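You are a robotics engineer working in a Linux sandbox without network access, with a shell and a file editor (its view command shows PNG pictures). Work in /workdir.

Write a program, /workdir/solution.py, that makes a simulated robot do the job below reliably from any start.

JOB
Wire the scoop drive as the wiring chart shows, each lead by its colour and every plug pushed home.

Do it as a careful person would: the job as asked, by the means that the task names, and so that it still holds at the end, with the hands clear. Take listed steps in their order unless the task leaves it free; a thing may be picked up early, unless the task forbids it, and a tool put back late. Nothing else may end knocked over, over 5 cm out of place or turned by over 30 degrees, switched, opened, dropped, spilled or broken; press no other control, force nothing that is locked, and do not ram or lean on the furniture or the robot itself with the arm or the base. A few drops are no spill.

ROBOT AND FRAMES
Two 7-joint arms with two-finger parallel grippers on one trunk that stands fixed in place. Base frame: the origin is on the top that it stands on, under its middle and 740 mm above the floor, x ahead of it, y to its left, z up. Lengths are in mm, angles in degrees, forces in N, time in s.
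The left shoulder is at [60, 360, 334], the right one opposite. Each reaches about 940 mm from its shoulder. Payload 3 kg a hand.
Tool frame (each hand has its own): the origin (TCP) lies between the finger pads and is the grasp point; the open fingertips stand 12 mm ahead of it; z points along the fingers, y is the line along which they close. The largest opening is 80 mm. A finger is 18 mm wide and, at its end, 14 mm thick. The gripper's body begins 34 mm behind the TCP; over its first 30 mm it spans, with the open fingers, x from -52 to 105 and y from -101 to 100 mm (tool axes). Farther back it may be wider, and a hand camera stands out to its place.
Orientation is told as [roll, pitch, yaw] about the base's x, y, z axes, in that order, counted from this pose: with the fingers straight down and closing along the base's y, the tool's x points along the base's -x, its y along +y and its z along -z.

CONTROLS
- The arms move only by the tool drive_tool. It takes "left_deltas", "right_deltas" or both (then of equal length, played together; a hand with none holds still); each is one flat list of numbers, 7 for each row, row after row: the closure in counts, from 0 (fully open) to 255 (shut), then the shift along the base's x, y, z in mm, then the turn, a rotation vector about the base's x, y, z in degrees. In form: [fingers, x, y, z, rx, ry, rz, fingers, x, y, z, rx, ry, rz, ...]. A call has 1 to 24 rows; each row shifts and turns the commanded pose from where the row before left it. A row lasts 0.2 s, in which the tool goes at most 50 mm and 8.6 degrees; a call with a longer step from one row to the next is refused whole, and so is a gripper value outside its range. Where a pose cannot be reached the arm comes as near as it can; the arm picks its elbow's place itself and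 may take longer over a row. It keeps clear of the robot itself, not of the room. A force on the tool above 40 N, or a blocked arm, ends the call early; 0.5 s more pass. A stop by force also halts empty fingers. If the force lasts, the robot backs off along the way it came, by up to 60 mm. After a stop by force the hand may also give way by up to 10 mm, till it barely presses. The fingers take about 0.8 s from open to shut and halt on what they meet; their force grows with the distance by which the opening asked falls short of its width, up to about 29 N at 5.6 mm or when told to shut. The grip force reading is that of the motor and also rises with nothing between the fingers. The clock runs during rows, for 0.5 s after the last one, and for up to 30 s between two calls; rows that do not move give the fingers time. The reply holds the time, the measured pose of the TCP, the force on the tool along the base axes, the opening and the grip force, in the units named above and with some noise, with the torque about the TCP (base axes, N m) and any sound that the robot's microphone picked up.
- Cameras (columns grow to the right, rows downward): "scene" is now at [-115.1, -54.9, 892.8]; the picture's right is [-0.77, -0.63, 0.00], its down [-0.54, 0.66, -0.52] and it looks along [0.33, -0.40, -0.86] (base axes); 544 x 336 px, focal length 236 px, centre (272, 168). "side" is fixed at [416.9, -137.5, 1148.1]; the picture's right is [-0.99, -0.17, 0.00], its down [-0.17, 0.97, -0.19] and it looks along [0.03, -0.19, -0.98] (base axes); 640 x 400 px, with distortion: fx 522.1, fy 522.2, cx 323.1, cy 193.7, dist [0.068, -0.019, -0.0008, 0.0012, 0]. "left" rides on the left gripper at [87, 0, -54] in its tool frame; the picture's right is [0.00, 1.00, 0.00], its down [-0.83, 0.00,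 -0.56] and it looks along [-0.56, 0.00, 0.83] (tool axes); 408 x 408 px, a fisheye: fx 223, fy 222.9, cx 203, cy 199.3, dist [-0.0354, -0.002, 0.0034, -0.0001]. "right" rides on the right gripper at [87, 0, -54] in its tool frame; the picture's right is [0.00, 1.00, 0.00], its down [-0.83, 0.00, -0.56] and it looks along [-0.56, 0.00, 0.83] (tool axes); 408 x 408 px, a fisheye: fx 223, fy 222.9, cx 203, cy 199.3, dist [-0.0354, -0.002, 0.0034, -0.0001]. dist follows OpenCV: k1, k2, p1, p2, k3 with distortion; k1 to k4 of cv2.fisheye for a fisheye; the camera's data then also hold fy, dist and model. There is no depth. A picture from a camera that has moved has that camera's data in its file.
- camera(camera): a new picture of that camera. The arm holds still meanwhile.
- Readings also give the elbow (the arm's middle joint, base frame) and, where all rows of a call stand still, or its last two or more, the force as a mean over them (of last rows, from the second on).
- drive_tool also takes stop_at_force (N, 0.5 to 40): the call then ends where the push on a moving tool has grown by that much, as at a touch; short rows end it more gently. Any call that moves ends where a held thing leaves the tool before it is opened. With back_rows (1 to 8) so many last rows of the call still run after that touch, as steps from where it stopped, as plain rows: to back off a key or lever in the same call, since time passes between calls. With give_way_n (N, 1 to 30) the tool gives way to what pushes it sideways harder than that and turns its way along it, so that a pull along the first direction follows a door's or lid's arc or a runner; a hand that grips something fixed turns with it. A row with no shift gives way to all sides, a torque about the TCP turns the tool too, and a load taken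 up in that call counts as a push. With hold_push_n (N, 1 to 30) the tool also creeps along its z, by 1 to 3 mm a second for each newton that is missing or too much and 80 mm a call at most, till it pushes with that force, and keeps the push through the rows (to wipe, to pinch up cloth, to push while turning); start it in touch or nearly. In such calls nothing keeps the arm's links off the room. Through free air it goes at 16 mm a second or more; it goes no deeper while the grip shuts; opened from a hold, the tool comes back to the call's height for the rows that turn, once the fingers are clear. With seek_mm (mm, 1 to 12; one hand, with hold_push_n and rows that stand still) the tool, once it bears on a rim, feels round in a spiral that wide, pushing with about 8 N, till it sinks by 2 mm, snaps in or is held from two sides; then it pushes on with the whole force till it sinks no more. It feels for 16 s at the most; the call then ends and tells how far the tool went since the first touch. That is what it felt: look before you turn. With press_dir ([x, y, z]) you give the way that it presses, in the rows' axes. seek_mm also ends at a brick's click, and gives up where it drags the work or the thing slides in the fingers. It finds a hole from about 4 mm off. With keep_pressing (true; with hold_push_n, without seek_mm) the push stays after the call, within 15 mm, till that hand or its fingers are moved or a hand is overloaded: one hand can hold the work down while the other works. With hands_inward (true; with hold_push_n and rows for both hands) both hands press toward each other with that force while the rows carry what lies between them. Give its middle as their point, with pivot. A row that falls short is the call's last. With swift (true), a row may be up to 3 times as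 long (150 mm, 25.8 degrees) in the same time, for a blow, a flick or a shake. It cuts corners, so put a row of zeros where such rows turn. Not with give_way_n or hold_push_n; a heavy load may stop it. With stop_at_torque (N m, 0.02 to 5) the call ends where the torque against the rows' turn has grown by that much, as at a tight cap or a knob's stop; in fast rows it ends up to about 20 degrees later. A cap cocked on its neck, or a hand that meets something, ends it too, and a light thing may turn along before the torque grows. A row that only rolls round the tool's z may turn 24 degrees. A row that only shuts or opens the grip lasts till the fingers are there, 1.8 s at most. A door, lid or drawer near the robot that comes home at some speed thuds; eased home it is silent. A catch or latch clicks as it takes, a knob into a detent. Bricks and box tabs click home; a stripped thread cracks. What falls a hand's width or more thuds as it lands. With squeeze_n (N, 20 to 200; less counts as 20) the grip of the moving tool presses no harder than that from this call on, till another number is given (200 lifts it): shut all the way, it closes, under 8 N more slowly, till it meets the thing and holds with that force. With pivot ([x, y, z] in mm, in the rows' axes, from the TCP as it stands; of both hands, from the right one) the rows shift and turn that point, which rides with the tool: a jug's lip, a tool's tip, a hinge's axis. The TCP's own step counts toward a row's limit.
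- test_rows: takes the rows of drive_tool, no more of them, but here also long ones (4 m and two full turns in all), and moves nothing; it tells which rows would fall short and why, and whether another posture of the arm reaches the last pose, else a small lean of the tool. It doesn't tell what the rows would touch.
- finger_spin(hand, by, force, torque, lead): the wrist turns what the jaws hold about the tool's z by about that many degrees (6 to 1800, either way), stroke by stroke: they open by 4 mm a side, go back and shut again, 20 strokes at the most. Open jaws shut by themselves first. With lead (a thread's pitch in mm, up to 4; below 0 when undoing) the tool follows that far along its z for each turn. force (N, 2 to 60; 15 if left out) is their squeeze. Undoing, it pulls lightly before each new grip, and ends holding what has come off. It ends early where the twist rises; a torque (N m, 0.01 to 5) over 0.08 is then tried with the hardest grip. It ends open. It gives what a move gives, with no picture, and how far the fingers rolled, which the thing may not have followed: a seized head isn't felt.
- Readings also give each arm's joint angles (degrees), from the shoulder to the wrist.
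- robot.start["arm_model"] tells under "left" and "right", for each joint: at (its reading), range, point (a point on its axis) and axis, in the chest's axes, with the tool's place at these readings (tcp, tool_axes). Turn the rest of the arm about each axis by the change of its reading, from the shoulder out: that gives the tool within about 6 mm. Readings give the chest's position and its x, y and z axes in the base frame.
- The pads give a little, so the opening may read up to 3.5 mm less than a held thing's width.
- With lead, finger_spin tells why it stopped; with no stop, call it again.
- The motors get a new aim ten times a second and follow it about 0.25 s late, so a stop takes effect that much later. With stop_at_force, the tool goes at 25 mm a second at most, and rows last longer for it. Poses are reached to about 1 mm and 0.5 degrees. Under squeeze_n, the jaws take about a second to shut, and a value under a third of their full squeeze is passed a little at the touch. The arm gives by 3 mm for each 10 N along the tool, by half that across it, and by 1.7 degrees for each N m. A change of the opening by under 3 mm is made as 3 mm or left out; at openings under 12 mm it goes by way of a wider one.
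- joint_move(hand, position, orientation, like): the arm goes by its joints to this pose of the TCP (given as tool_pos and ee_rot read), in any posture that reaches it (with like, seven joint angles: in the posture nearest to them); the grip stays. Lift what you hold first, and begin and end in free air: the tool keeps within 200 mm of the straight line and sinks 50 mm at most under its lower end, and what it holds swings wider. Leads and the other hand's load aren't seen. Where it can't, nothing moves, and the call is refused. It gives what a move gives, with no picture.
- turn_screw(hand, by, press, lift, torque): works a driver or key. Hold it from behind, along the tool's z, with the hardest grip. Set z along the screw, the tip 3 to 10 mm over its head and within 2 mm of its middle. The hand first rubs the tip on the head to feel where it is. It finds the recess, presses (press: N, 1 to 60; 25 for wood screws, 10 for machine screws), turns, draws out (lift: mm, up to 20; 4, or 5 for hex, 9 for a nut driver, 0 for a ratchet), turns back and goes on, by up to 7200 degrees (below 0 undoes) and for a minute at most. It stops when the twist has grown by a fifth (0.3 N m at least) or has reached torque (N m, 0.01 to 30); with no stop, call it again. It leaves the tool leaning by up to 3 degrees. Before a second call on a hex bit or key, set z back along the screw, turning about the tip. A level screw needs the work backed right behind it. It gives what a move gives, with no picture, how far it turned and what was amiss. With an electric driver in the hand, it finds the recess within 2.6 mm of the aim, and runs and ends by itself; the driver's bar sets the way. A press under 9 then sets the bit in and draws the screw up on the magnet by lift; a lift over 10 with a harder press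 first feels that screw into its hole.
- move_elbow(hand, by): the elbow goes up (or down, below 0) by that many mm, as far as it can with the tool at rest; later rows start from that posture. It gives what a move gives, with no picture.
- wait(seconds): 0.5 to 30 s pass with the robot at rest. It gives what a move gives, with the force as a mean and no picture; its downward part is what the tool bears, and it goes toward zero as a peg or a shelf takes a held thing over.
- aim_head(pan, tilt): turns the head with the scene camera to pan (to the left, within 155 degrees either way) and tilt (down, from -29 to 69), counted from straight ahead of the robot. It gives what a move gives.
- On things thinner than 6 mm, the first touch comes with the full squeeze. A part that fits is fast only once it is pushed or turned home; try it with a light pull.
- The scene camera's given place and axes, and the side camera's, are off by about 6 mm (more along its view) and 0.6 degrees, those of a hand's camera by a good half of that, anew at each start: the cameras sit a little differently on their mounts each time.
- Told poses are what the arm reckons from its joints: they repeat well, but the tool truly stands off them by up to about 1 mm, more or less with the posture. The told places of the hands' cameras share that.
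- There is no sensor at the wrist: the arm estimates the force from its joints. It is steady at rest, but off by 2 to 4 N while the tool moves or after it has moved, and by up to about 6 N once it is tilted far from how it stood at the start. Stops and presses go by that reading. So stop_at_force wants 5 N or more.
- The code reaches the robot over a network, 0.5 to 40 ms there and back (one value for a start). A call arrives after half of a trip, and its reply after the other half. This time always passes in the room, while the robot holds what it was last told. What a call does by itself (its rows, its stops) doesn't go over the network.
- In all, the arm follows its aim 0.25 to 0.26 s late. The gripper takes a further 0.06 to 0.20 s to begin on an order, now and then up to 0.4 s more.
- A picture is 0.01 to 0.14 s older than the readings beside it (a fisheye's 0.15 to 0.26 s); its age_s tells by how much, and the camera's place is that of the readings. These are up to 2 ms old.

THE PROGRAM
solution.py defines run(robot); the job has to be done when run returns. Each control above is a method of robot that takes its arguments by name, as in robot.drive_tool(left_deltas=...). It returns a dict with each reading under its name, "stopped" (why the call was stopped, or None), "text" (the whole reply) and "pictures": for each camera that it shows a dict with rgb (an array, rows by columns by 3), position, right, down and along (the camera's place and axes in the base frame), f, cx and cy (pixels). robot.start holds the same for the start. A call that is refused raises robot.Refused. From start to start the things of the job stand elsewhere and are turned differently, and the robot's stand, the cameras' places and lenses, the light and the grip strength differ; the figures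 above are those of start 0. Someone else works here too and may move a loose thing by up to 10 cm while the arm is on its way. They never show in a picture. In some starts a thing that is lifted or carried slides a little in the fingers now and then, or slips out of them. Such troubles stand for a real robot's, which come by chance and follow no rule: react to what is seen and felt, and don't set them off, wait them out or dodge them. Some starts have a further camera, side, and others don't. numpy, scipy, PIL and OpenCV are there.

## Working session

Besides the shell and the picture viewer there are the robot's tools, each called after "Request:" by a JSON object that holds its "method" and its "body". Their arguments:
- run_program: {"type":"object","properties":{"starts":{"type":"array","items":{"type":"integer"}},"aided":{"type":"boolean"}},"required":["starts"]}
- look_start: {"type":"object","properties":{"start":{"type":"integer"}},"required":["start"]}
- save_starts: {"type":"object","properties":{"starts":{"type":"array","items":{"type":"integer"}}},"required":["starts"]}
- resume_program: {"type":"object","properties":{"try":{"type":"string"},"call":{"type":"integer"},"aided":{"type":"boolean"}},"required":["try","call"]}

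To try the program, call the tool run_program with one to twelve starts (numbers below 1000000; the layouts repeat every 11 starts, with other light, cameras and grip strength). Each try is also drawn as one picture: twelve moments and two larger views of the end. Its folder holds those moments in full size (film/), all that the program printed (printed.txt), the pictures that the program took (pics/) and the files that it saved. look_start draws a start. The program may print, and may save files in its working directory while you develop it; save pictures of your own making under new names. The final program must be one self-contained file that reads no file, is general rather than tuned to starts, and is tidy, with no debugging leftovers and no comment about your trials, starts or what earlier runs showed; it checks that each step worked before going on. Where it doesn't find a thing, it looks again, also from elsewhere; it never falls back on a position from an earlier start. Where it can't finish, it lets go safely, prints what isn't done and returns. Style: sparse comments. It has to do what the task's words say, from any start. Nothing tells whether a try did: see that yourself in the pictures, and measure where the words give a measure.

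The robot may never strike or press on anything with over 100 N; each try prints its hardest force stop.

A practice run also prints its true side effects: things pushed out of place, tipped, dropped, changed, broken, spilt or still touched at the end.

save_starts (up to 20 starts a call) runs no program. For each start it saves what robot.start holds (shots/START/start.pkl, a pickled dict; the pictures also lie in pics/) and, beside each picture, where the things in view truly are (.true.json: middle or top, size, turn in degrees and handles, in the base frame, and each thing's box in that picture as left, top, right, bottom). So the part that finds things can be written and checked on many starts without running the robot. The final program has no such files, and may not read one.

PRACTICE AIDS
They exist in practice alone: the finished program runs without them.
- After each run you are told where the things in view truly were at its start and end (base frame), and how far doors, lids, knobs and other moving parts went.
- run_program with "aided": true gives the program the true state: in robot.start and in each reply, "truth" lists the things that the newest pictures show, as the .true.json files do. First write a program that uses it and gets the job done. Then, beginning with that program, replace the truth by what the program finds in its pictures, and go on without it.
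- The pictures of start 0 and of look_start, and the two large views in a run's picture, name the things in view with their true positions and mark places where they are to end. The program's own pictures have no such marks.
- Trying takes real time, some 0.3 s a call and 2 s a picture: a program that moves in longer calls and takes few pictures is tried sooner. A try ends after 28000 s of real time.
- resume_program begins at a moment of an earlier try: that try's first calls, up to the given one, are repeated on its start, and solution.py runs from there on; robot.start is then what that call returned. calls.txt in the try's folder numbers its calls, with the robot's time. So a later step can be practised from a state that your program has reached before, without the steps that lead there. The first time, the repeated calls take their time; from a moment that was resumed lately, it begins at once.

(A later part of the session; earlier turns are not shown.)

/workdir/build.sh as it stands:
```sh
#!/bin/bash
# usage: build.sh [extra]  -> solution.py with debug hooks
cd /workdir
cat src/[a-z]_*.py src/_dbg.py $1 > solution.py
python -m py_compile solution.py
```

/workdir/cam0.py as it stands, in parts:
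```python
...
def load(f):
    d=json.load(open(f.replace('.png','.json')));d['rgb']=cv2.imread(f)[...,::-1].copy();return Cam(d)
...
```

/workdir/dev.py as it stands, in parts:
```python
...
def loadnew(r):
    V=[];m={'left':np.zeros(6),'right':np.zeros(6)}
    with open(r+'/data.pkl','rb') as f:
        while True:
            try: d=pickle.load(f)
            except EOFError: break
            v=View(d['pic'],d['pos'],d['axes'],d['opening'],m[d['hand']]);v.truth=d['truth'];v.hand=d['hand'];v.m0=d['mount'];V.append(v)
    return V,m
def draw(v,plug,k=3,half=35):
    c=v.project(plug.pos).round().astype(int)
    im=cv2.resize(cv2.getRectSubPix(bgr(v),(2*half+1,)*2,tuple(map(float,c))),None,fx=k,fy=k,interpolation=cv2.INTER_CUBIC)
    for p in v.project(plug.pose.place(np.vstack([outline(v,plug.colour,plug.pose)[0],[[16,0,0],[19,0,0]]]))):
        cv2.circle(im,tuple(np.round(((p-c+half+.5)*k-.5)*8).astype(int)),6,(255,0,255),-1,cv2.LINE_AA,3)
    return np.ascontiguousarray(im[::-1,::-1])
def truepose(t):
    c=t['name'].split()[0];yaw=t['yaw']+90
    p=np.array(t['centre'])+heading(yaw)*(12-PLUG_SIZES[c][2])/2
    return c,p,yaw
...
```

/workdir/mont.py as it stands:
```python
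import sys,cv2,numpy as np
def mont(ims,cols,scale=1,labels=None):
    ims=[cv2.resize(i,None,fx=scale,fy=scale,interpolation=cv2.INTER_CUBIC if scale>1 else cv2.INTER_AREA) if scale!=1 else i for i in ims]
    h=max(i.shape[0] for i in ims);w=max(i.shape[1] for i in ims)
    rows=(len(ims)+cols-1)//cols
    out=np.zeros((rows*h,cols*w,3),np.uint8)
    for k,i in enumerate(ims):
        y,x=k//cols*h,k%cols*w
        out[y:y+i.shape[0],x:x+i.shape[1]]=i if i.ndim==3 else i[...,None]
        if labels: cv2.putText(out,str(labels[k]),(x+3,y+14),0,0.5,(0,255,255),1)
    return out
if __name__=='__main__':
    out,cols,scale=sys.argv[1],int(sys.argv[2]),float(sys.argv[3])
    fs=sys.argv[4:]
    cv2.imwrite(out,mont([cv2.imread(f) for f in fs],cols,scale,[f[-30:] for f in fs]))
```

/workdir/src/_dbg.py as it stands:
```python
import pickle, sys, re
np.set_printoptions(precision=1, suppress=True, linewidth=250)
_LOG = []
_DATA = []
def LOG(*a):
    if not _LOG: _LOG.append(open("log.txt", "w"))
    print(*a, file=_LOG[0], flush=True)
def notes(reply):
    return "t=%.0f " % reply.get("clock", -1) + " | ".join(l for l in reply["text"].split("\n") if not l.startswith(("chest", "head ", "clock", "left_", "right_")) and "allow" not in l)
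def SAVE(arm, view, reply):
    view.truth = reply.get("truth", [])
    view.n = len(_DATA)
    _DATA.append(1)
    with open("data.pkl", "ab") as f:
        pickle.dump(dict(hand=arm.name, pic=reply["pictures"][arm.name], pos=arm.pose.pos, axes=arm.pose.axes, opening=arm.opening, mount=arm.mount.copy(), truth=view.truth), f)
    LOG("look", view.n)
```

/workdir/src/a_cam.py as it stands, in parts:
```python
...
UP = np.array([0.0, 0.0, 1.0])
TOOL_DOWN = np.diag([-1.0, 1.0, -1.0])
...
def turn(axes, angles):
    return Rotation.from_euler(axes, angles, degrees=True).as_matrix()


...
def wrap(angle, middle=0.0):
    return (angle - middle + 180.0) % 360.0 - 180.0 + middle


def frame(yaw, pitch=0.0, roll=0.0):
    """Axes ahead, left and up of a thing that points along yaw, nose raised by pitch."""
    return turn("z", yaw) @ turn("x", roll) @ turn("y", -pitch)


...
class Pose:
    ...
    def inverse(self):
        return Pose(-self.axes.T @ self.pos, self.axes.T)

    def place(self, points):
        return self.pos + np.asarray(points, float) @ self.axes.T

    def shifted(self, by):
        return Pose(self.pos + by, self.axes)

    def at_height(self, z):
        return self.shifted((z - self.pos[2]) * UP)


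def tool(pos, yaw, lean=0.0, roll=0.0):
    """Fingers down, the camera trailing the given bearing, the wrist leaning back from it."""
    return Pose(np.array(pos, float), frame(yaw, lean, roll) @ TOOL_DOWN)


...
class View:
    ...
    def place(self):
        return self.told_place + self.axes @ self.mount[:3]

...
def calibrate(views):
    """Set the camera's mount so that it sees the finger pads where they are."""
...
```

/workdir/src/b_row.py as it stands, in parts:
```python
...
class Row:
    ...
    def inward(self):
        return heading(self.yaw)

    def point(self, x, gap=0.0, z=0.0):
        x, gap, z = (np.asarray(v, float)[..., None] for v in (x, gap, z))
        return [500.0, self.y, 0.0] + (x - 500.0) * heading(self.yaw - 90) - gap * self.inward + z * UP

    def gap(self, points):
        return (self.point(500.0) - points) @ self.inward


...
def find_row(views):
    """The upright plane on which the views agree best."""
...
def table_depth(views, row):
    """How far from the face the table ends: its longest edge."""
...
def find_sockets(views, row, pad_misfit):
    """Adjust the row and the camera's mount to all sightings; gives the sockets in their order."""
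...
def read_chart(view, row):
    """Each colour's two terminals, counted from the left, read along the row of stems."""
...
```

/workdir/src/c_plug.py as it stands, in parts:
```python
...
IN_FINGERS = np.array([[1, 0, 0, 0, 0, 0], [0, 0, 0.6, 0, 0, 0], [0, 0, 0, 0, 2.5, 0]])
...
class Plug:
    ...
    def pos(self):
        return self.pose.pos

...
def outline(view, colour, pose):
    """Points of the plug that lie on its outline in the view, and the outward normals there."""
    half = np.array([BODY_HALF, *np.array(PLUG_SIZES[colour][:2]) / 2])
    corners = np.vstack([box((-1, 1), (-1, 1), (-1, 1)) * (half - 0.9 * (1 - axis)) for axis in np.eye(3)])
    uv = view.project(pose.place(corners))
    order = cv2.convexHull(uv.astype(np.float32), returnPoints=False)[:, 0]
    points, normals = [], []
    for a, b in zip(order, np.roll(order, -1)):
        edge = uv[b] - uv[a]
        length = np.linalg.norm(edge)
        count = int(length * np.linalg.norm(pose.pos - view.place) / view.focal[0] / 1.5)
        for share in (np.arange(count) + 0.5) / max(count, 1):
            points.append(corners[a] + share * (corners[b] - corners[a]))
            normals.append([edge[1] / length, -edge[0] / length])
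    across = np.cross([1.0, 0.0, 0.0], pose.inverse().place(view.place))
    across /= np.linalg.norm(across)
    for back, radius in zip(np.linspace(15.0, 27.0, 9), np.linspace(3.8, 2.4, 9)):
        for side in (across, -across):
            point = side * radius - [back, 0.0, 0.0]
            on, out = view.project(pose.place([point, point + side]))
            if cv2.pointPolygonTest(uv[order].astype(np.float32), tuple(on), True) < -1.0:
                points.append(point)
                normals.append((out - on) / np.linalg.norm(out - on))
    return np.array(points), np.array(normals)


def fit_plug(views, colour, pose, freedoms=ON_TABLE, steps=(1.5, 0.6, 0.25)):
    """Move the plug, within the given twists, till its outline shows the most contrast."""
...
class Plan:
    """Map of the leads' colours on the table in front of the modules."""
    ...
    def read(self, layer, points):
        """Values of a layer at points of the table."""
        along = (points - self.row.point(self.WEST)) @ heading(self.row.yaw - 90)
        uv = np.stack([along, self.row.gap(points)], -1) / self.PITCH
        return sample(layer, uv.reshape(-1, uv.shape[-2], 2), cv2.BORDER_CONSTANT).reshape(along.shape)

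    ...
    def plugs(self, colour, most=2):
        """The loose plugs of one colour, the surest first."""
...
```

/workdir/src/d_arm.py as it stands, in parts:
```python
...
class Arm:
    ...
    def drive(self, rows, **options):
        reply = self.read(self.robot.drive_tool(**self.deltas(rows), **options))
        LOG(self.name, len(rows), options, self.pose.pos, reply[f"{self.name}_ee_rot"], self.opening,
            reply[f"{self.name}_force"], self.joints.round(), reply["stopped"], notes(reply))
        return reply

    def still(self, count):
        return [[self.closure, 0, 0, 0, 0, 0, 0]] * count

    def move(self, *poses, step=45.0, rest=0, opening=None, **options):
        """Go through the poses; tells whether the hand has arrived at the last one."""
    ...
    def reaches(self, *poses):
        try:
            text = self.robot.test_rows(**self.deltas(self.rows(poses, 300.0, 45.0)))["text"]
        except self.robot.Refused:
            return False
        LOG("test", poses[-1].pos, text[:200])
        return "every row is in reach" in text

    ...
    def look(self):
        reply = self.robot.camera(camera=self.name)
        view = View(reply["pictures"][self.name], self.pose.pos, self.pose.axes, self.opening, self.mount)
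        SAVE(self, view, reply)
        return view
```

```bash
cd /workdir && cat > x2.py <<'E'

def grasp_of(colour, lean, ahead, clear):
    z = clear + 12*np.cos(np.radians(lean)) + 9*np.sin(np.radians(lean)) - PLUG_SIZES[colour][1]/2
    return Pose(np.array([-2.0,0,z]), frame(0,lean) @ turn('z',180*ahead) @ TOOL_DOWN)
def tr(v,c,p):
    T=[t for t in v.truth if t['name']==c+' plug']
    if not T: return None
    t=min(T,key=lambda t:np.linalg.norm(np.array(t['centre'])-p));return t['centre'],t['yaw']+90,t['tilt'],t['foot_top_z']
def run(robot):
    a=Arm(robot,'right',40);l=Arm(robot,'left',-90)
    l.move(tool([*l.pose.pos[:2],440],0),tool([450,150,480],0))
    S=[]
    for p in (tool([780,-330,240],90,-10,5),tool([550,-330,240],90,-10),tool([370,-330,240],90,-10,20)):
        a.move(p,rest=2);S.append(a.look())
    row=find_row(S);LOG(row)
    K=[]
    for x,roll in ((370,20),(450,0),(620,0),(780,0)):
        a.move(tool(row.point(x,70,100),90,25,roll),rest=2);K.append(a.look())
    a.move(tool(row.point(500,120,270),90,38),rest=2);chart=read_chart(a.look(),row);LOG(chart)
    a.move(tool(row.point(600,170,70),90,-10),rest=2);c=[a.look()];a.move(rest=6,opening=23);c.append(a.look())
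    f=calibrate(c);LOG(a.mount)
    sock=find_sockets(S+K,row,f);row.depth=table_depth(S,row);LOG(a.mount,row,sock.tolist())
    def survey():
        V=[]
        for p in (tool(row.point(740,170,240),90,-10,5),tool(row.point(430,170,240),90,-10,10)):
            a.move(a.pose.at_height(max(a.pose.pos[2],110)),p,rest=1,opening=0);V.append(a.look())
        return Plan(V,row)
    used=set();n=0
    for _ in range(7):
        plan=survey();done=False
        for colour in ('black','green','blue','orange'):
            for plug in plan.plugs(colour):
                G=grasp_of(colour,12,0,(4.5,1.5)[n%2]);g=plug.pose@G
                cam=g.place([87,0,0])
                if row.gap(plug.pos)<115 or min(np.linalg.norm(q[:2]-[60,-360]) for q in (g.pos,cam))<250 or not a.reaches(g.at_height(110),g): continue
                ks=[k for k in chart[colour] if k not in used]
                if not ks: continue
                k=ks[0] if abs(wrap(plug.yaw))>90 else ks[-1]
                LOG('PICK',colour,plug.pos,plug.yaw,plug.score,'socket',k,'clear',(4.5,1.5)[n%2]);n+=1
                w=PLUG_SIZES[colour][0]
                a.move(g.at_height(110),g.at_height(60),opening=w+16,rest=2)
                v=a.look();plug=fit_plug([v],colour,plug.pose);LOG('CLOSE',plug.pos,plug.yaw,plug.score,tr(v,colour,plug.pos))
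                g=plug.pose@G
                a.move(g.at_height(32),opening=w+8);a.move(g,stop_at_force=12)
                a.move(rest=5,opening=0)
                held=a.pose.inverse()@plug.pose;held.pos[1]=0
                v=a.look();q=fit_plug([v],colour,a.pose@G.inverse(),IN_FINGERS,(1.0,0.3));d=G@a.pose.inverse()@q.pose
                LOG('HELD',a.opening,d.pos,'pitch %.1f'%np.degrees(np.arcsin(d.axes[2,0])),q.score,tr(v,colour,plug.pos))
                held=Pose(held.pos,G.inverse().axes)
                seat=Pose(sock[k]-row.inward*BODY_HALF,frame(row.yaw))@held.inverse()
                nose=PLUG_SIZES[colour][2]
                a.move(a.pose.at_height(70),seat.shifted(-row.inward*110).at_height(70),seat.shifted(-row.inward*(nose+25)),step=25,rest=2)
                v=a.look();q=fit_plug([v],colour,a.pose@held,IN_FINGERS,(1.0,0.3));d=held.inverse()@a.pose.inverse()@q.pose
                LOG('HELD2',a.opening,d.pos,'pitch %.1f'%np.degrees(np.arcsin(d.axes[2,0])),q.score,(a.pose@held).pos,tr(v,colour,a.pose.pos))
                a.move(seat.shifted(-row.inward*(nose+3)),step=12)
                r=a.drive(a.still(5),hold_push_n=24,seek_mm=4,press_dir=row.inward.tolist())
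                LOG('SEEK',colour,k,'off',a.pose.pos-seat.pos,'snap' in r['text'])
                a.move(rest=3,opening=w+8);a.move(a.pose.shifted(-row.inward*15+UP*30),a.pose.shifted(-row.inward*40).at_height(110),rest=1)
                v=a.look();LOG('AFTER',sock[k],tr(v,colour,sock[k]))
                used.add(k);done=True;break
            if done: break
        if not done: break
E
./build.sh x2.py
```

```text
(no output)
```

Request:
{"method": "run_program", "body": {"starts": [5,9,10], "aided": true}}

```text
start 5: the program ran to its end; ended at 178 s after 116 calls; force stops 0; side effects: none; picture: runs/011_start5/film.png
truly, at the start (base frame, mm): red lead middle [317.0, -265.0, 3.0]; red plug middle [166.0, -308.0, 7.0], turned 106.0 degrees; red plug middle [468.0, -223.0, 7.0], turned -74.0 degrees; orange lead middle [262.0, -187.0, 3.0]; orange plug middle [106.0, -193.0, 7.0], turned 92.0 degrees; orange plug middle [419.0, -181.0, 7.0], turned -88.0 degrees; black lead middle [627.0, -354.0, 3.0]; black plug middle [444.0, -347.0, 6.0], turned 88.0 degrees; black plug middle [810.0, -363.0, 6.0], turned -93.0 degrees; green lead middle [742.0, -323.0, 4.0]; green plug middle [563.0, -372.0, 6.0], turned 105.0 degrees; green plug middle [922.0, -275.0, 6.0], turned -75.0 degrees; blue lead middle [421.0, -386.0, 3.0]; blue plug middle [193.0, -393.0, 7.0], turned 92.0 degrees; blue plug middle [649.0, -379.0, 7.0], turned -88.0 degrees; wiring chart middle [490.0, 34.0, 140.0], turned 0.0 degrees
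truly, at the end (base frame, mm): red lead middle [317.0, -265.0, 3.0]; red plug middle [166.0, -308.0, 7.0], turned 106.0 degrees; red plug middle [468.0, -223.0, 7.0], turned -74.0 degrees; orange lead middle [262.0, -187.0, 3.0]; orange plug middle [106.0, -193.0, 7.0], turned 92.0 degrees; orange plug middle [419.0, -181.0, 7.0], turned -88.0 degrees; black lead middle [570.0, -249.0, 18.0]; black plug middle [465.0, -163.0, 34.0], turned 0.0 degrees; black plug middle [662.0, -163.0, 34.0], turned 0.0 degrees; green lead middle [644.0, -248.0, 11.0]; green plug middle [515.0, -165.0, 35.0], turned 0.0 degrees; green plug middle [827.0, -257.0, 6.0], turned -87.0 degrees; blue lead middle [707.0, -263.0, 17.0]; blue plug middle [565.0, -162.0, 35.0], turned 0.0 degrees; blue plug middle [840.0, -162.0, 34.0], turned 0.0 degrees; wiring chart middle [490.0, 34.0, 140.0], turned 0.0 degrees

start 9: the program ran to its end; ended at 184 s after 116 calls; force stops 0; side effects: none; picture: runs/011_start9/film.png
truly, at the start (base frame, mm): red lead middle [184.0, -250.0, 3.0]; red plug middle [32.0, -212.0, 7.0], turned 76.0 degrees; red plug middle [336.0, -289.0, 7.0], turned -104.0 degrees; orange lead middle [277.0, -238.0, 3.0]; orange plug middle [122.0, -215.0, 7.0], turned 82.0 degrees; orange plug middle [432.0, -260.0, 7.0], turned -98.0 degrees; black lead middle [630.0, -272.0, 3.0]; black plug middle [451.0, -312.0, 6.0], turned 103.0 degrees; black plug middle [808.0, -231.0, 6.0], turned -77.0 degrees; green lead middle [743.0, -297.0, 3.0]; green plug middle [557.0, -305.0, 6.0], turned 92.0 degrees; green plug middle [930.0, -290.0, 6.0], turned -88.0 degrees; blue lead middle [564.0, -387.0, 3.0]; blue plug middle [336.0, -406.0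, 7.0], turned 95.0 degrees; blue plug middle [792.0, -369.0, 7.0], turned -85.0 degrees; wiring chart middle [490.0, 34.0, 140.0], turned 0.0 degrees
truly, at the end (base frame, mm): red lead middle [184.0, -250.0, 3.0]; red plug middle [32.0, -212.0, 7.0], turned 76.0 degrees; red plug middle [336.0, -289.0, 7.0], turned -104.0 degrees; orange lead middle [277.0, -238.0, 3.0]; orange plug middle [122.0, -215.0, 7.0], turned 82.0 degrees; orange plug middle [432.0, -260.0, 7.0], turned -98.0 degrees; black lead middle [580.0, -265.0, 11.0]; black plug middle [465.0, -163.0, 34.0], turned 0.0 degrees; black plug middle [753.0, -263.0, 6.0], turned -78.0 degrees; green lead middle [616.0, -249.0, 20.0]; green plug middle [515.0, -164.0, 34.0], turned 0.0 degrees; green plug middle [728.0, -164.0, 34.0], turned 0.0 degrees; blue lead middle [697.0, -273.0, 10.0]; blue plug middle [565.0, -162.0, 34.0], turned 0.0 degrees; blue plug middle [845.0, -178.0, 7.0], turned -22.0 degrees; wiring chart middle [490.0, 34.0, 140.0], turned 0.0 degrees

start 10: the program ran to its end; ended at 181 s after 116 calls; force stops 0; side effects: none; picture: runs/011_start10/film.png
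truly, at the start (base frame, mm): red lead middle [146.0, -203.0, 5.0]; red plug middle [-11.0, -181.0, 7.0], turned 85.0 degrees; red plug middle [301.0, -210.0, 7.0], turned -95.0 degrees; orange lead middle [282.0, -247.0, 3.0]; orange plug middle [135.0, -191.0, 7.0], turned 69.0 degrees; orange plug middle [429.0, -302.0, 7.0], turned -111.0 degrees; black lead middle [588.0, -251.0, 3.0]; black plug middle [405.0, -249.0, 6.0], turned 89.0 degrees; black plug middle [771.0, -253.0, 6.0], turned -91.0 degrees; green lead middle [723.0, -314.0, 3.0]; green plug middle [541.0, -354.0, 6.0], turned 103.0 degrees; green plug middle [905.0, -273.0, 6.0], turned -77.0 degrees; blue lead middle [564.0, -390.0, 3.0]; blue plug middle [336.0, -368.0, 7.0], turned 84.0 degrees; blue plug middle [791.0, -413.0, 7.0], turned -96.0 degrees; wiring chart middle [495.0, 35.0, 140.0], turned 1.0 degrees
truly, at the end (base frame, mm): red lead middle [150.0, -223.0, 6.0]; red plug middle [-1.0, -185.0, 7.0], turned 74.0 degrees; red plug middle [302.0, -215.0, 7.0], turned -82.0 degrees; orange lead middle [320.0, -255.0, 14.0]; orange plug middle [185.0, -233.0, 7.0], turned 50.0 degrees; orange plug middle [415.0, -164.0, 35.0], turned 0.0 degrees; black lead middle [588.0, -251.0, 3.0]; black plug middle [405.0, -249.0, 6.0], turned 89.0 degrees; black plug middle [771.0, -253.0, 6.0], turned -91.0 degrees; green lead middle [617.0, -249.0, 20.0]; green plug middle [516.0, -165.0, 35.0], turned 1.0 degrees; green plug middle [728.0, -164.0, 34.0], turned 0.0 degrees; blue lead middle [707.0, -263.0, 17.0]; blue plug middle [565.0, -162.0, 34.0], turned 0.0 degrees; blue plug middle [840.0, -162.0, 35.0], turned 0.0 degrees; wiring chart middle [495.0, 35.0, 140.0], turned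 1.0 degrees
```

```bash
cd /workdir && for s in 5 9 10; do echo == $s; grep -E '^(PICK|HELD|SEEK|AFTER|test)|hold_push' runs/011_start$s/log.txt | grep -v 'every row' | sed -E 's/.*hold_push.*\] (None|stopped)/   \1/; s/the right tool went since the first touch/went/' | cut -c1-190; done
```

```text
== 5
PICK black [ 810.9 -363.     6. ] -2.2500000000000004 2.133699497954571 socket 7 clear 4.5
HELD 18.1 [ 1.4  0.  -1.1] pitch -0.8 0.6901125280918607 ([810.0, -364.0, 6.0], -3.0, 90, [0.0, 12.0])
HELD2 18.1 [ 3.6 -0.  -1.1] pitch 3.5 0.7889773173582756 [ 662.9 -199.4   34.7] ([662.0, -199.0, 35.0], 89.0, 90, [28.0, 41.0])
   stopped in row 5 (right hand): it sank and bears again, or is held from two sides; the commanded pose is now the measured one t=58 went: [0.2, 8.5, 0.4] | heard: snap | stopped in row 5 (
SEEK black 7 off [-0.1 -0.5 -0.3] True
AFTER [ 662.8 -149.3   35.1] ([662.0, -163.0, 34.0], 90.0, 90, [28.0, 40.0])
PICK black [ 406.6 -340.9    6. ] 178.75 2.1888334919780577 socket 4 clear 1.5
HELD 18.1 [-3.7  0.   0.8] pitch 3.2 0.40025620027873476 ([404.0, -341.0, 6.0], 178.0, 90, [0.0, 12.0])
HELD2 18.1 [ 0.9 -0.  -0.4] pitch -0.0 0.816276085371714 [ 466.3 -200.5   35. ] ([466.0, -201.0, 35.0], 90.0, 90, [29.0, 41.0])
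   stopped in row 5 (right hand): it sank and bears again, or is held from two sides; the commanded pose is now the measured one t=84 went: [-0.1, 9.0, 0.4] | heard: snap | stopped in row 5 
SEEK black 4 off [-0.1  0.2 -0.2] True
AFTER [ 465.9 -149.8   35.1] ([465.0, -163.0, 34.0], 90.0, 90, [28.0, 40.0])
test [ 920.1 -273.4   18.1] right hand would fall short: row 3, 4 (row 3: the arm is stretched; short by 22.0 mm and 4.0 degrees; no clear posture reaches the last pose from here)
PICK green [ 553.8 -306.     5.5] -152.25000000000003 1.7693447745515334 socket 5 clear 4.5
HELD 15.9 [ 3.1  0.  -1.3] pitch 2.0 0.42294345792385984 ([551.0, -306.0, 6.0], 204.0, 88, [0.0, 12.0])
HELD2 15.9 [ 5.2  0.  -2.3] pitch 2.5 0.5537201177120932 [ 516.  -196.4   34.8] ([515.0, -199.0, 35.0], 91.0, 88, [29.0, 42.0])
   stopped in row 5 (right hand): it sank and bears again, or is held from two sides; the commanded pose is now the measured one t=118 went: [0.2, 7.2, 0.4] | heard: snap | stopped in row 5 
SEEK green 5 off [-0.2  1.2 -0.4] True
AFTER [ 515.8 -149.7   35.1] ([515.0, -165.0, 35.0], 90.0, 87, [28.0, 42.0])
PICK blue [ 648.3 -385.6    7. ] 2.2500000000000004 1.9752242470085644 socket 9 clear 1.5
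HELD 15.1 [ 3.3 -0.  -0.8] pitch 2.5 0.5721865933947194 ([649.0, -387.0, 7.0], 2.0, 90, [0.0, 14.0])
HELD2 15.1 [ 5.2  0.  -1.5] pitch 2.5 0.5613741243939037 [ 840.9 -198.6   34.8] ([841.0, -197.0, 34.0], 90.0, 90, [27.0, 42.0])
   stopped in row 5 (right hand): it sank and bears again, or is held from two sides; the commanded pose is now the measured one t=143 went: [-0.5, 12.3, -0.1] | heard: snap | stopped in row
SEEK blue 9 off [-0.6 -1.5  0.2] True
AFTER [ 841.1 -148.9   35.1] ([840.0, -162.0, 35.0], 90.0, 89, [27.0, 42.0])
PICK blue [ 508.5 -415.3    7. ] -165.5 2.039948120397821 socket 6 clear 4.5
HELD 15.1 [ 2.7  0.  -0.3] pitch 1.0 0.38025311247679106 ([506.0, -415.0, 7.0], 194.0, 90, [0.0, 14.0])
HELD2 15.1 [ 3.2  0.  -1. ] pitch 1.5 0.5592883562242088 [ 565.9 -199.5   35.5] ([565.0, -199.0, 35.0], 91.0, 89, [28.0, 43.0])
   stopped in row 5 (right hand): it sank and bears again, or is held from two sides; the commanded pose is now the measured one t=170 went: [-0.3, 9.3, 0.4] | heard: snap | stopped in row 5
SEEK blue 6 off [-0.4 -0.2 -0.2] True
AFTER [ 565.8 -149.6   35.1] ([565.0, -162.0, 35.0], 90.0, 89, [27.0, 42.0])
== 9
PICK black [ 453.1 -312.2    6. ] -165.75000000000003 2.1000347803694495 socket 4 clear 4.5
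HELD 18.2 [-2.7  0.  -1.5] pitch 13.0 0.607166782042431 ([451.0, -311.0, 6.0], 193.0, 90, [0.0, 12.0])
HELD2 18.2 [ 1.9  0.  -1.3] pitch 3.5 0.8269920482133696 [ 464.7 -199.8   33.2] ([465.0, -198.0, 34.0], 90.0, 90, [27.0, 40.0])
   stopped in row 5 (right hand): it sank and bears again, or is held from two sides; the commanded pose is now the measured one t=60 went: [-0.1, 8.9, 0.8] | heard: snap | stopped in row 5 
SEEK black 4 off [ 0.1 -1.4  1. ] True
AFTER [ 465.1 -149.7   33.5] ([465.0, -163.0, 34.0], 90.0, 89, [28.0, 41.0])
test [ 929.7 -289.5   15.1] right hand would fall short: row 3, 4 (row 3: the arm is stretched; short by 31.0 mm and 5.0 degrees; no clear posture reaches the last pose from here)
PICK green [ 554.7 -306.1    5.5] -179.0 1.9787172647826228 socket 5 clear 1.5
HELD 16.3 [-1.9  0.  -2.5] pitch 8.2 0.41381082707754535 ([557.0, -302.0, 6.0], 181.0, 90, [0.0, 11.0])
HELD2 16.3 [ 2.2  0.  -1.3] pitch 4.0 0.5988303727461454 [ 513.8 -197.5   31.5] ([514.0, -198.0, 31.0], 89.0, 90, [26.0, 37.0])
   stopped in row 5 (right hand): it sank and bears again, or is held from two sides; the commanded pose is now the measured one t=90 went: [-0.7, 7.6, 0.9] | heard: snap | stopped in row 5 
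SEEK green 5 off [-0.6 -0.7  1.2] True
AFTER [ 515.5 -149.7   33.5] ([515.0, -164.0, 35.0], 90.0, 88, [28.0, 41.0])
PICK green [ 797.8 -325.     5.5] -1.0 2.066448279617571 socket 8 clear 4.5
HELD 16.0 [ 4.6  0.  -1.8] pitch 3.2 0.6936525826430365 ([797.0, -325.0, 6.0], 0.0, 90, [0.0, 11.0])
HELD2 16.0 [ 4.2 -0.  -1.5] pitch 1.8 0.572732770957662 [ 729.  -196.9   33.9] ([729.0, -196.0, 34.0], 89.0, 90, [28.0, 40.0])
   stopped in row 5 (right hand): it sank and bears again, or is held from two sides; the commanded pose is now the measured one t=117 went: [-0.3, 7.1, 0.5] | heard: snap | stopped in row 5
SEEK green 8 off [-0.5 -2.2  0.8] True
AFTER [ 728.6 -149.6   33.5] ([728.0, -164.0, 34.0], 90.0, 89, [28.0, 40.0])
PICK blue [ 336.9 -406.1    7. ] -174.25 2.157633482730146 socket 6 clear 1.5
HELD 15.2 [ 3.4  0.  -2.3] pitch 4.5 0.4422935020915004 ([336.0, -405.0, 7.0], 185.0, 90, [0.0, 14.0])
HELD2 15.2 [ 1.8 -0.  -0.8] pitch 0.7 0.6575497864192577 [ 565.5 -201.1   32.7] ([565.0, -199.0, 33.0], 90.0, 90, [26.0, 40.0])
   stopped in row 5 (right hand): it sank and bears again, or is held from two sides; the commanded pose is now the measured one t=143 went: [0.0, 9.3, 0.4] | heard: snap | stopped in row 5 
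SEEK blue 6 off [ 0.1 -1.1  0.7] True
AFTER [ 565.4 -149.7   33.5] ([565.0, -162.0, 34.0], 90.0, 89, [27.0, 42.0])
PICK blue [ 846.2 -366.2    7. ] 27.749999999999993 2.170603683003126 socket 9 clear 4.5
HELD 15.2 [ 3.3  0.  -1.8] pitch 4.2 0.6941958578213846 ([847.0, -365.0, 7.0], 28.0, 90, [0.0, 14.0])
HELD2 15.2 [ 5.2 -0.  -2.8] pitch 4.2 0.6838661719839109 [ 841.8 -201.2   34.1] ([842.0, -199.0, 34.0], 90.0, 90, [27.0, 41.0])
   None t=177 right hand out of reach, approached as far as the arm can: row 2, 3, 4, 5 (row 2: joint 1, 2 at its end (1 is at the shoulder); short by 0.0 mm and 0.0 degrees)
SEEK blue 9 off [ -2.3 -20.6   0.7] False
AFTER [ 840.8 -149.5   33.5] ([845.0, -178.0, 7.0], 68.0, 90, [0.0, 14.0])
== 10
test [ 904.1 -271.4   18.1] right hand would fall short: row 4 (row 4: the arm is stretched; short by 81.0 mm and 0.0 degrees; no clear posture reaches the last pose from here)
PICK green [ 540.8 -353.5    5.5] -166.75 2.0771765995885736 socket 5 clear 4.5
HELD 16.2 [-1.1  0.   0.8] pitch -1.0 0.37003466876549307 ([541.0, -355.0, 6.0], 193.0, 90, [0.0, 11.0])
HELD2 16.2 [ 4.2 -0.  -2.8] pitch 5.0 0.6794875180704076 [ 514.5 -196.9   34.9] ([515.0, -199.0, 35.0], 91.0, 90, [29.0, 41.0])
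   stopped in row 5 (right hand): it sank and bears again, or is held from two sides; the commanded pose is now the measured one t=62 went: [-0.8, 7.3, 1.3] | heard: snap | stopped in row 5 
SEEK green 5 off [-1.   0.5  0.9] True
AFTER [ 514.9 -149.2   34.5] ([515.0, -165.0, 35.0], 90.0, 87, [28.0, 42.0])
PICK green [ 798.2 -315.2    5.5] 1.0 2.0693353904099765 socket 8 clear 1.5
HELD 16.2 [ 5.3  0.  -1.2] pitch 5.0 0.5555926328138705 ([798.0, -316.0, 6.0], 1.0, 90, [0.0, 11.0])
HELD2 16.2 [ 1.2  0.  -0.5] pitch -0.7 0.5921594249860914 [ 728.4 -195.2   35.3] ([729.0, -198.0, 36.0], 90.0, 90, [30.0, 41.0])
   stopped in row 5 (right hand): it sank and bears again, or is held from two sides; the commanded pose is now the measured one t=94 went: [-0.4, 7.1, 0.7] | heard: snap | stopped in row 5 
SEEK green 8 off [-0.5  0.1  0. ] True
AFTER [ 728.2 -148.6   34.5] ([728.0, -164.0, 35.0], 90.0, 88, [28.0, 41.0])
PICK blue [ 790.4 -411.9    7. ] -5.75 2.1450626556259094 socket 9 clear 4.5
HELD 15.0 [ 5.3  0.  -2.3] pitch 7.8 0.5089426077575702 ([791.0, -414.0, 7.0], -6.0, 90, [0.0, 14.0])
HELD2 15.0 [ 1.2  0.  -0.5] pitch 1.5 0.6377174974792102 [ 840.  -200.    33.9] ([840.0, -201.0, 34.0], 90.0, 90, [27.0, 41.0])
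   stopped in row 5 (right hand): it sank and bears again, or is held from two sides; the commanded pose is now the measured one t=119 went: [0.0, 9.5, 0.7] | heard: snap | stopped in row 5 
SEEK blue 9 off [-0.6  0.3  0.2] True
AFTER [ 840.1 -148.2   34.5] ([840.0, -162.0, 35.0], 90.0, 88, [27.0, 42.0])
PICK blue [ 493.4 -382.9    7. ] -171.0 2.1606568966746673 socket 6 clear 1.5
HELD 15.4 [ 1.2  0.  -1.3] pitch 4.0 0.49710984495032984 ([492.0, -384.0, 7.0], 187.0, 90, [0.0, 14.0])
HELD2 15.2 [ 1.9 -0.  -1.3] pitch 1.7 0.662988163750945 [ 565.2 -200.4   34.6] ([566.0, -201.0, 35.0], 91.0, 90, [28.0, 42.0])
   stopped in row 5 (right hand): it sank and bears again, or is held from two sides; the commanded pose is now the measured one t=146 went: [0.0, 9.1, 0.4] | heard: snap | stopped in row 5 
SEEK blue 6 off [-0.3  0.4 -0.2] True
AFTER [ 564.9 -149.1   34.5] ([565.0, -162.0, 34.0], 90.0, 90, [27.0, 41.0])
PICK orange [ 427.9 -302.     6.5] -20.999999999999996 2.113241612319168 socket 3 clear 4.5
HELD 12.2 [ 4.6 -0.  -3.1] pitch 0.7 0.5406768034231241 ([428.0, -303.0, 7.0], -22.0, 90, [0.0, 13.0])
HELD2 12.2 [ 5.2  0.  -2.9] pitch -0.0 0.5734234719571749 [ 414.3 -196.6   34.4] ([415.0, -199.0, 34.0], 89.0, 90, [28.0, 41.0])
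   stopped in row 5 (right hand): it sank and bears again, or is held from two sides; the commanded pose is now the measured one t=173 went: [0.2, 7.3, 0.6] | heard: snap | stopped in row 5 
SEEK orange 3 off [-0.1  0.6 -0.1] True
AFTER [ 414.9 -149.5   34.5] ([415.0, -164.0, 35.0], 90.0, 88, [27.0, 42.0])
```

```bash
cd /workdir && grep -A22 'PICK blue \[ 846' runs/011_start9/log.txt | grep '^right' | cut -c1-150; python - <<'E'
import pickle
st=pickle.load(open('/workdir/shots/0/start.pkl','rb'))
for h in ('right','left'): print(st['arm_model'][h]['range'], st['arm_model'][h]['at'])
E
grep '^right' runs/011_start5/log.txt | sed -E 's/.*\] \[([^]]*)\] (None|stopped).*/\1/' | awk 'NR%3==0' | tr '\n' '|' | cut -c1-1200
```

```text
right 15 {} [ 844.6 -367.1   59.4] [0.3, -11.8, 27.5] 31.9 [2.1, -0.7, -1.0] [ 149.  -71. -133.   68.  -49.   50.  -10.] None t=155 
right 1 {} [ 843.2 -368.1   32.1] [-0.1, -11.9, 28.4] 23.9 [-0.2, -0.2, 0.2] [ 150.  -74. -134.   67.  -51.   48.  -10.] None t=157 
right 1 {'stop_at_force': 12} [ 842.8 -367.8   17.9] [0.0, -11.9, 28.4] 23.9 [0.6, 0.0, 0.4] [ 150.  -75. -134.   66.  -51.   47.  -11.] None t=158 
right 5 {} [ 842.8 -367.7   17.8] [0.0, -11.9, 28.4] 15.2 [0.7, 0.1, 0.4] [ 150.  -75. -134.   66.  -51.   47.  -10.] None t=160 
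right 17 {} [ 841.8 -203.5   44.9] [-0.2, -12.1, 90.0] 15.2 [1.0, 0.2, -0.9] [ 163.  -90. -109.   44.  -65.   72.  -67.] None t=164 
right 2 {} [ 839.3 -189.8   43.8] [0.2, -12.3, 90.2] 15.2 [0.2, -0.4, 0.4] [164. -98. -91.  43. -84.  78. -65.] None t=165 right hand out of reach, ap
right 5 {'hold_push_n': 24, 'seek_mm': 4, 'press_dir': [-0.000704853097513082, 0.9999997515910246, 0.0]} [ 838.5 -185.3   45. ] [0.1, -12.3, 90.2] 15.
right 3 {} [ 838.4 -185.2   45. ] [0.1, -12.3, 90.2] 24.3 [0.1, -0.9, -0.1] [164. -98. -91.  43. -84.  78. -65.] None t=179 
right 3 {} [ 839.4 -224.7  109. ] [0.1, -12.3, 90.2] 24.3 [1.0, 0.1, -0.8] [157. -88. -98.  51. -72.  79. -64.] None t=180 
right 7 {} [ 739.6 -319.4  240.5] [5.2, 10.2, 90.6] 0.0 [1.0, 0.1, -0.5] [137. -67. -97.  81. -72.  97. -54.] None t=182 
right 9 {} [ 430.4 -320.1  239.8] [9.9, 9.7, 91.8] 0.0 [1.6, -0.4, 0.3] [ 92. -69. -72. 143. -61.  97. -33.] None t=184 
[[-164.0, 164.0], [-99.0, 99.0], [-164.0, 164.0], [6.0, 174.0], [-164.0, 164.0], [-33.0, 179.0], [-209.0, 119.0]] [-25.2, -25.75, 1.6, 150.13, 0.84, 55.6, -24.27]
[[-164.0, 164.0], [-99.0, 99.0], [-164.0, 164.0], [6.0, 174.0], [-164.0, 164.0], [-33.0, 179.0], [-209.0, 119.0]] [36.84, 1.91, 4.6, 111.52, -0.09, 66.75, 41.5]
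  6. -21.   4. 153.  -6.  69. -80.|  12.   26.   -2.  121.   45.   37. -117.| 20.  26. -14. 128.  -6.  28. -77.| 23. -17. -13. 149. -14.  59. -72.| 15.  58. -18.  83.  27.  31. -14.|  8.  38.   7. 110.  14.  30. -89.|  7.  30.   6. 112.  12.  37. -88.|  23.   10.  -18.  157.   10.   26. -184.|  22.   19.  -15.  154.   20.   20. -190.|  40.   21.  -10.  143.   51.   17. -108.| 30.  36. -30.  86.   8.  68. -91.|  29.   30.  -20.  128.   12.   36. -204.|  34.   24.  -12.  138.   49.   21. -114.|  41.   25.  -15.  135.   44.   23. -104.| 46. -20. -36. 149. -22.  62. -65.| 27.  42. -25. 119.  59.  17. -48.| 16.  74. -13.  42.  27.  64. -89.| 16.  65. -13.  51.  25.  66. -90.|  24.   22.  -27.  138.   11.   34. -207.|  12.   28.  -16.  136.    8.   29. -204.|  34.   30.  -11.  127.   39.   25. -101.| 28.  35. -29.  86.   7.  68. -90.|
```

View /workdir/runs/011_start10/film.png

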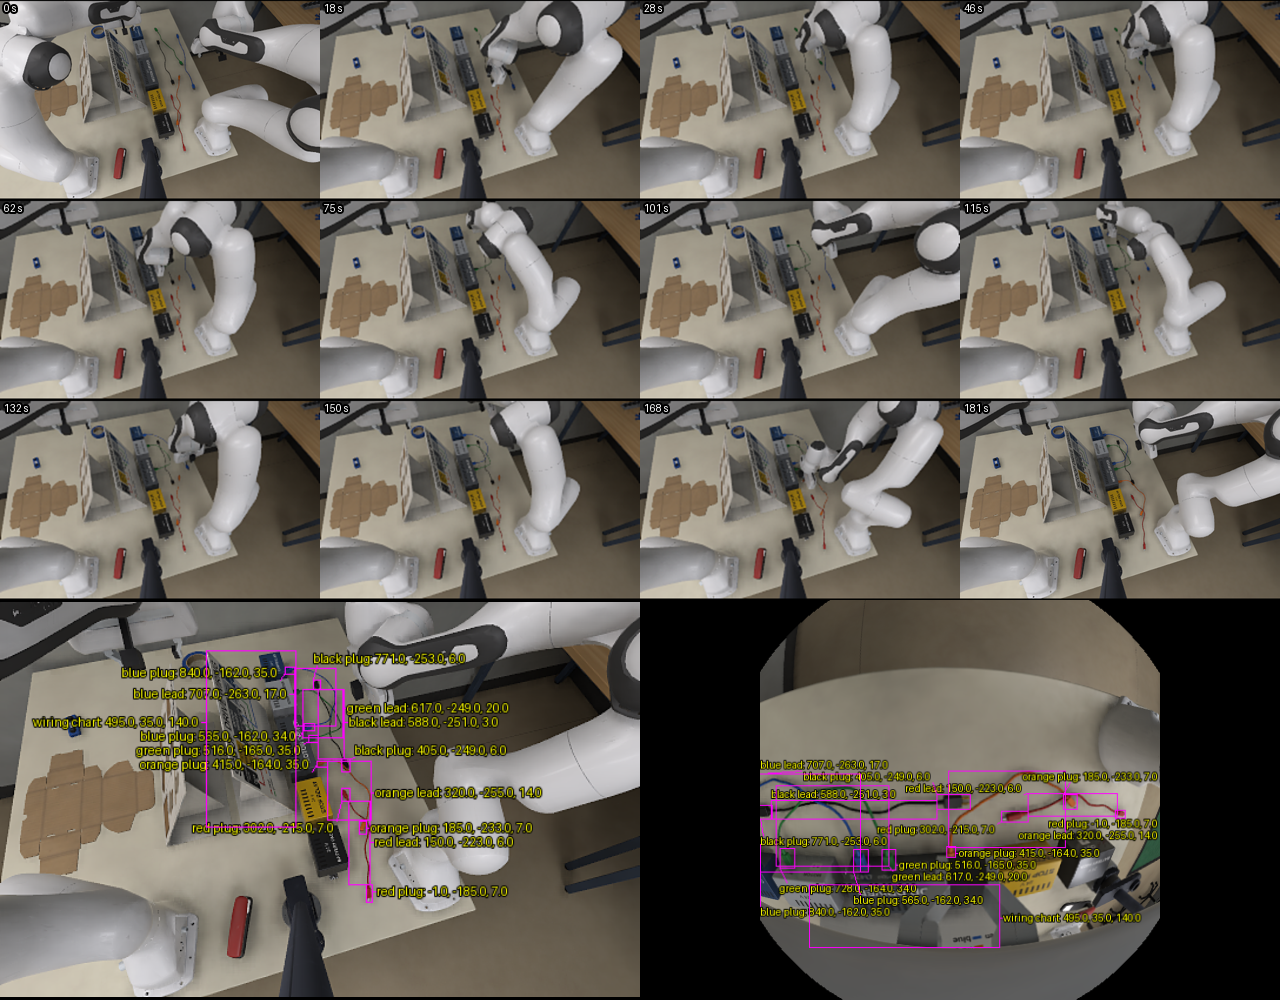

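```bash
cd /workdir
cat > t.py <<'E'
from dev import *
import dev,re
cases=[]
for s in (5,9,10):
    V,m=loadnew(f'runs/011_start{s}');m['right'][:]=V[-1].m0
    L=open(f'runs/011_start{s}/log.txt').read().split('\n')
    for i,l in enumerate(L):
        if l.startswith('PICK'): c=l.split()[1]
        if l.startswith('HELD2'):
            v=V[int(L[i-1].split()[1])]
            t=min([t for t in v.truth if t['name']==c+' plug'],key=lambda t:np.linalg.norm(np.array(t['centre'])-v.tcp))
            _,p,yaw=truepose(t);p[0]=v.tcp[0];cases.append((v,c,Pose(p,frame(90)),t['tilt']))
src=open('src/c_plug.py').read()
for shrink,bev in ((0,.9),(.2,.9),(0,1.6),(.2,1.6),(.35,1.2)):
    exec(src.replace('(half - 0.9 * (1 - axis))',f'(half - {shrink} - {bev} * (1 - axis))'),dev.__dict__)
    E=[]
    for v,c,P,tilt in cases:
        q=dev.fit_plug([v],c,P,IN_FINGERS,(1.0,0.3));d=P.inverse()@q.pose
        E.append([d.pos[0],d.pos[2],np.degrees(np.arcsin(d.axes[2,0])),q.score])
    print(shrink,bev,np.mean(E,0),np.std(E,0))
cv2.imwrite('v/a.png',mont([draw(v,dev.fit_plug([v],c,P,IN_FINGERS,(1.0,0.3)),3,42) for v,c,P,t in cases],5))
E
python t.py
```

```text
0 0.9 [ 2.56 -1.32  1.72  0.65] [1.69 0.83 1.89 0.09]
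0.2 0.9 [ 1.44 -0.79  2.33  0.65] [1.91 1.02 2.58 0.09]
0 1.6 [ 1.57 -0.94  3.18  0.64] [2.57 1.28 3.3  0.09]
0.2 1.6 [ 0.11 -0.26  4.08  0.63] [3.03 1.48 4.41 0.09]
0.35 1.2 [ 0.68 -0.46  4.4   0.65] [2.6  1.43 3.87 0.09]
```

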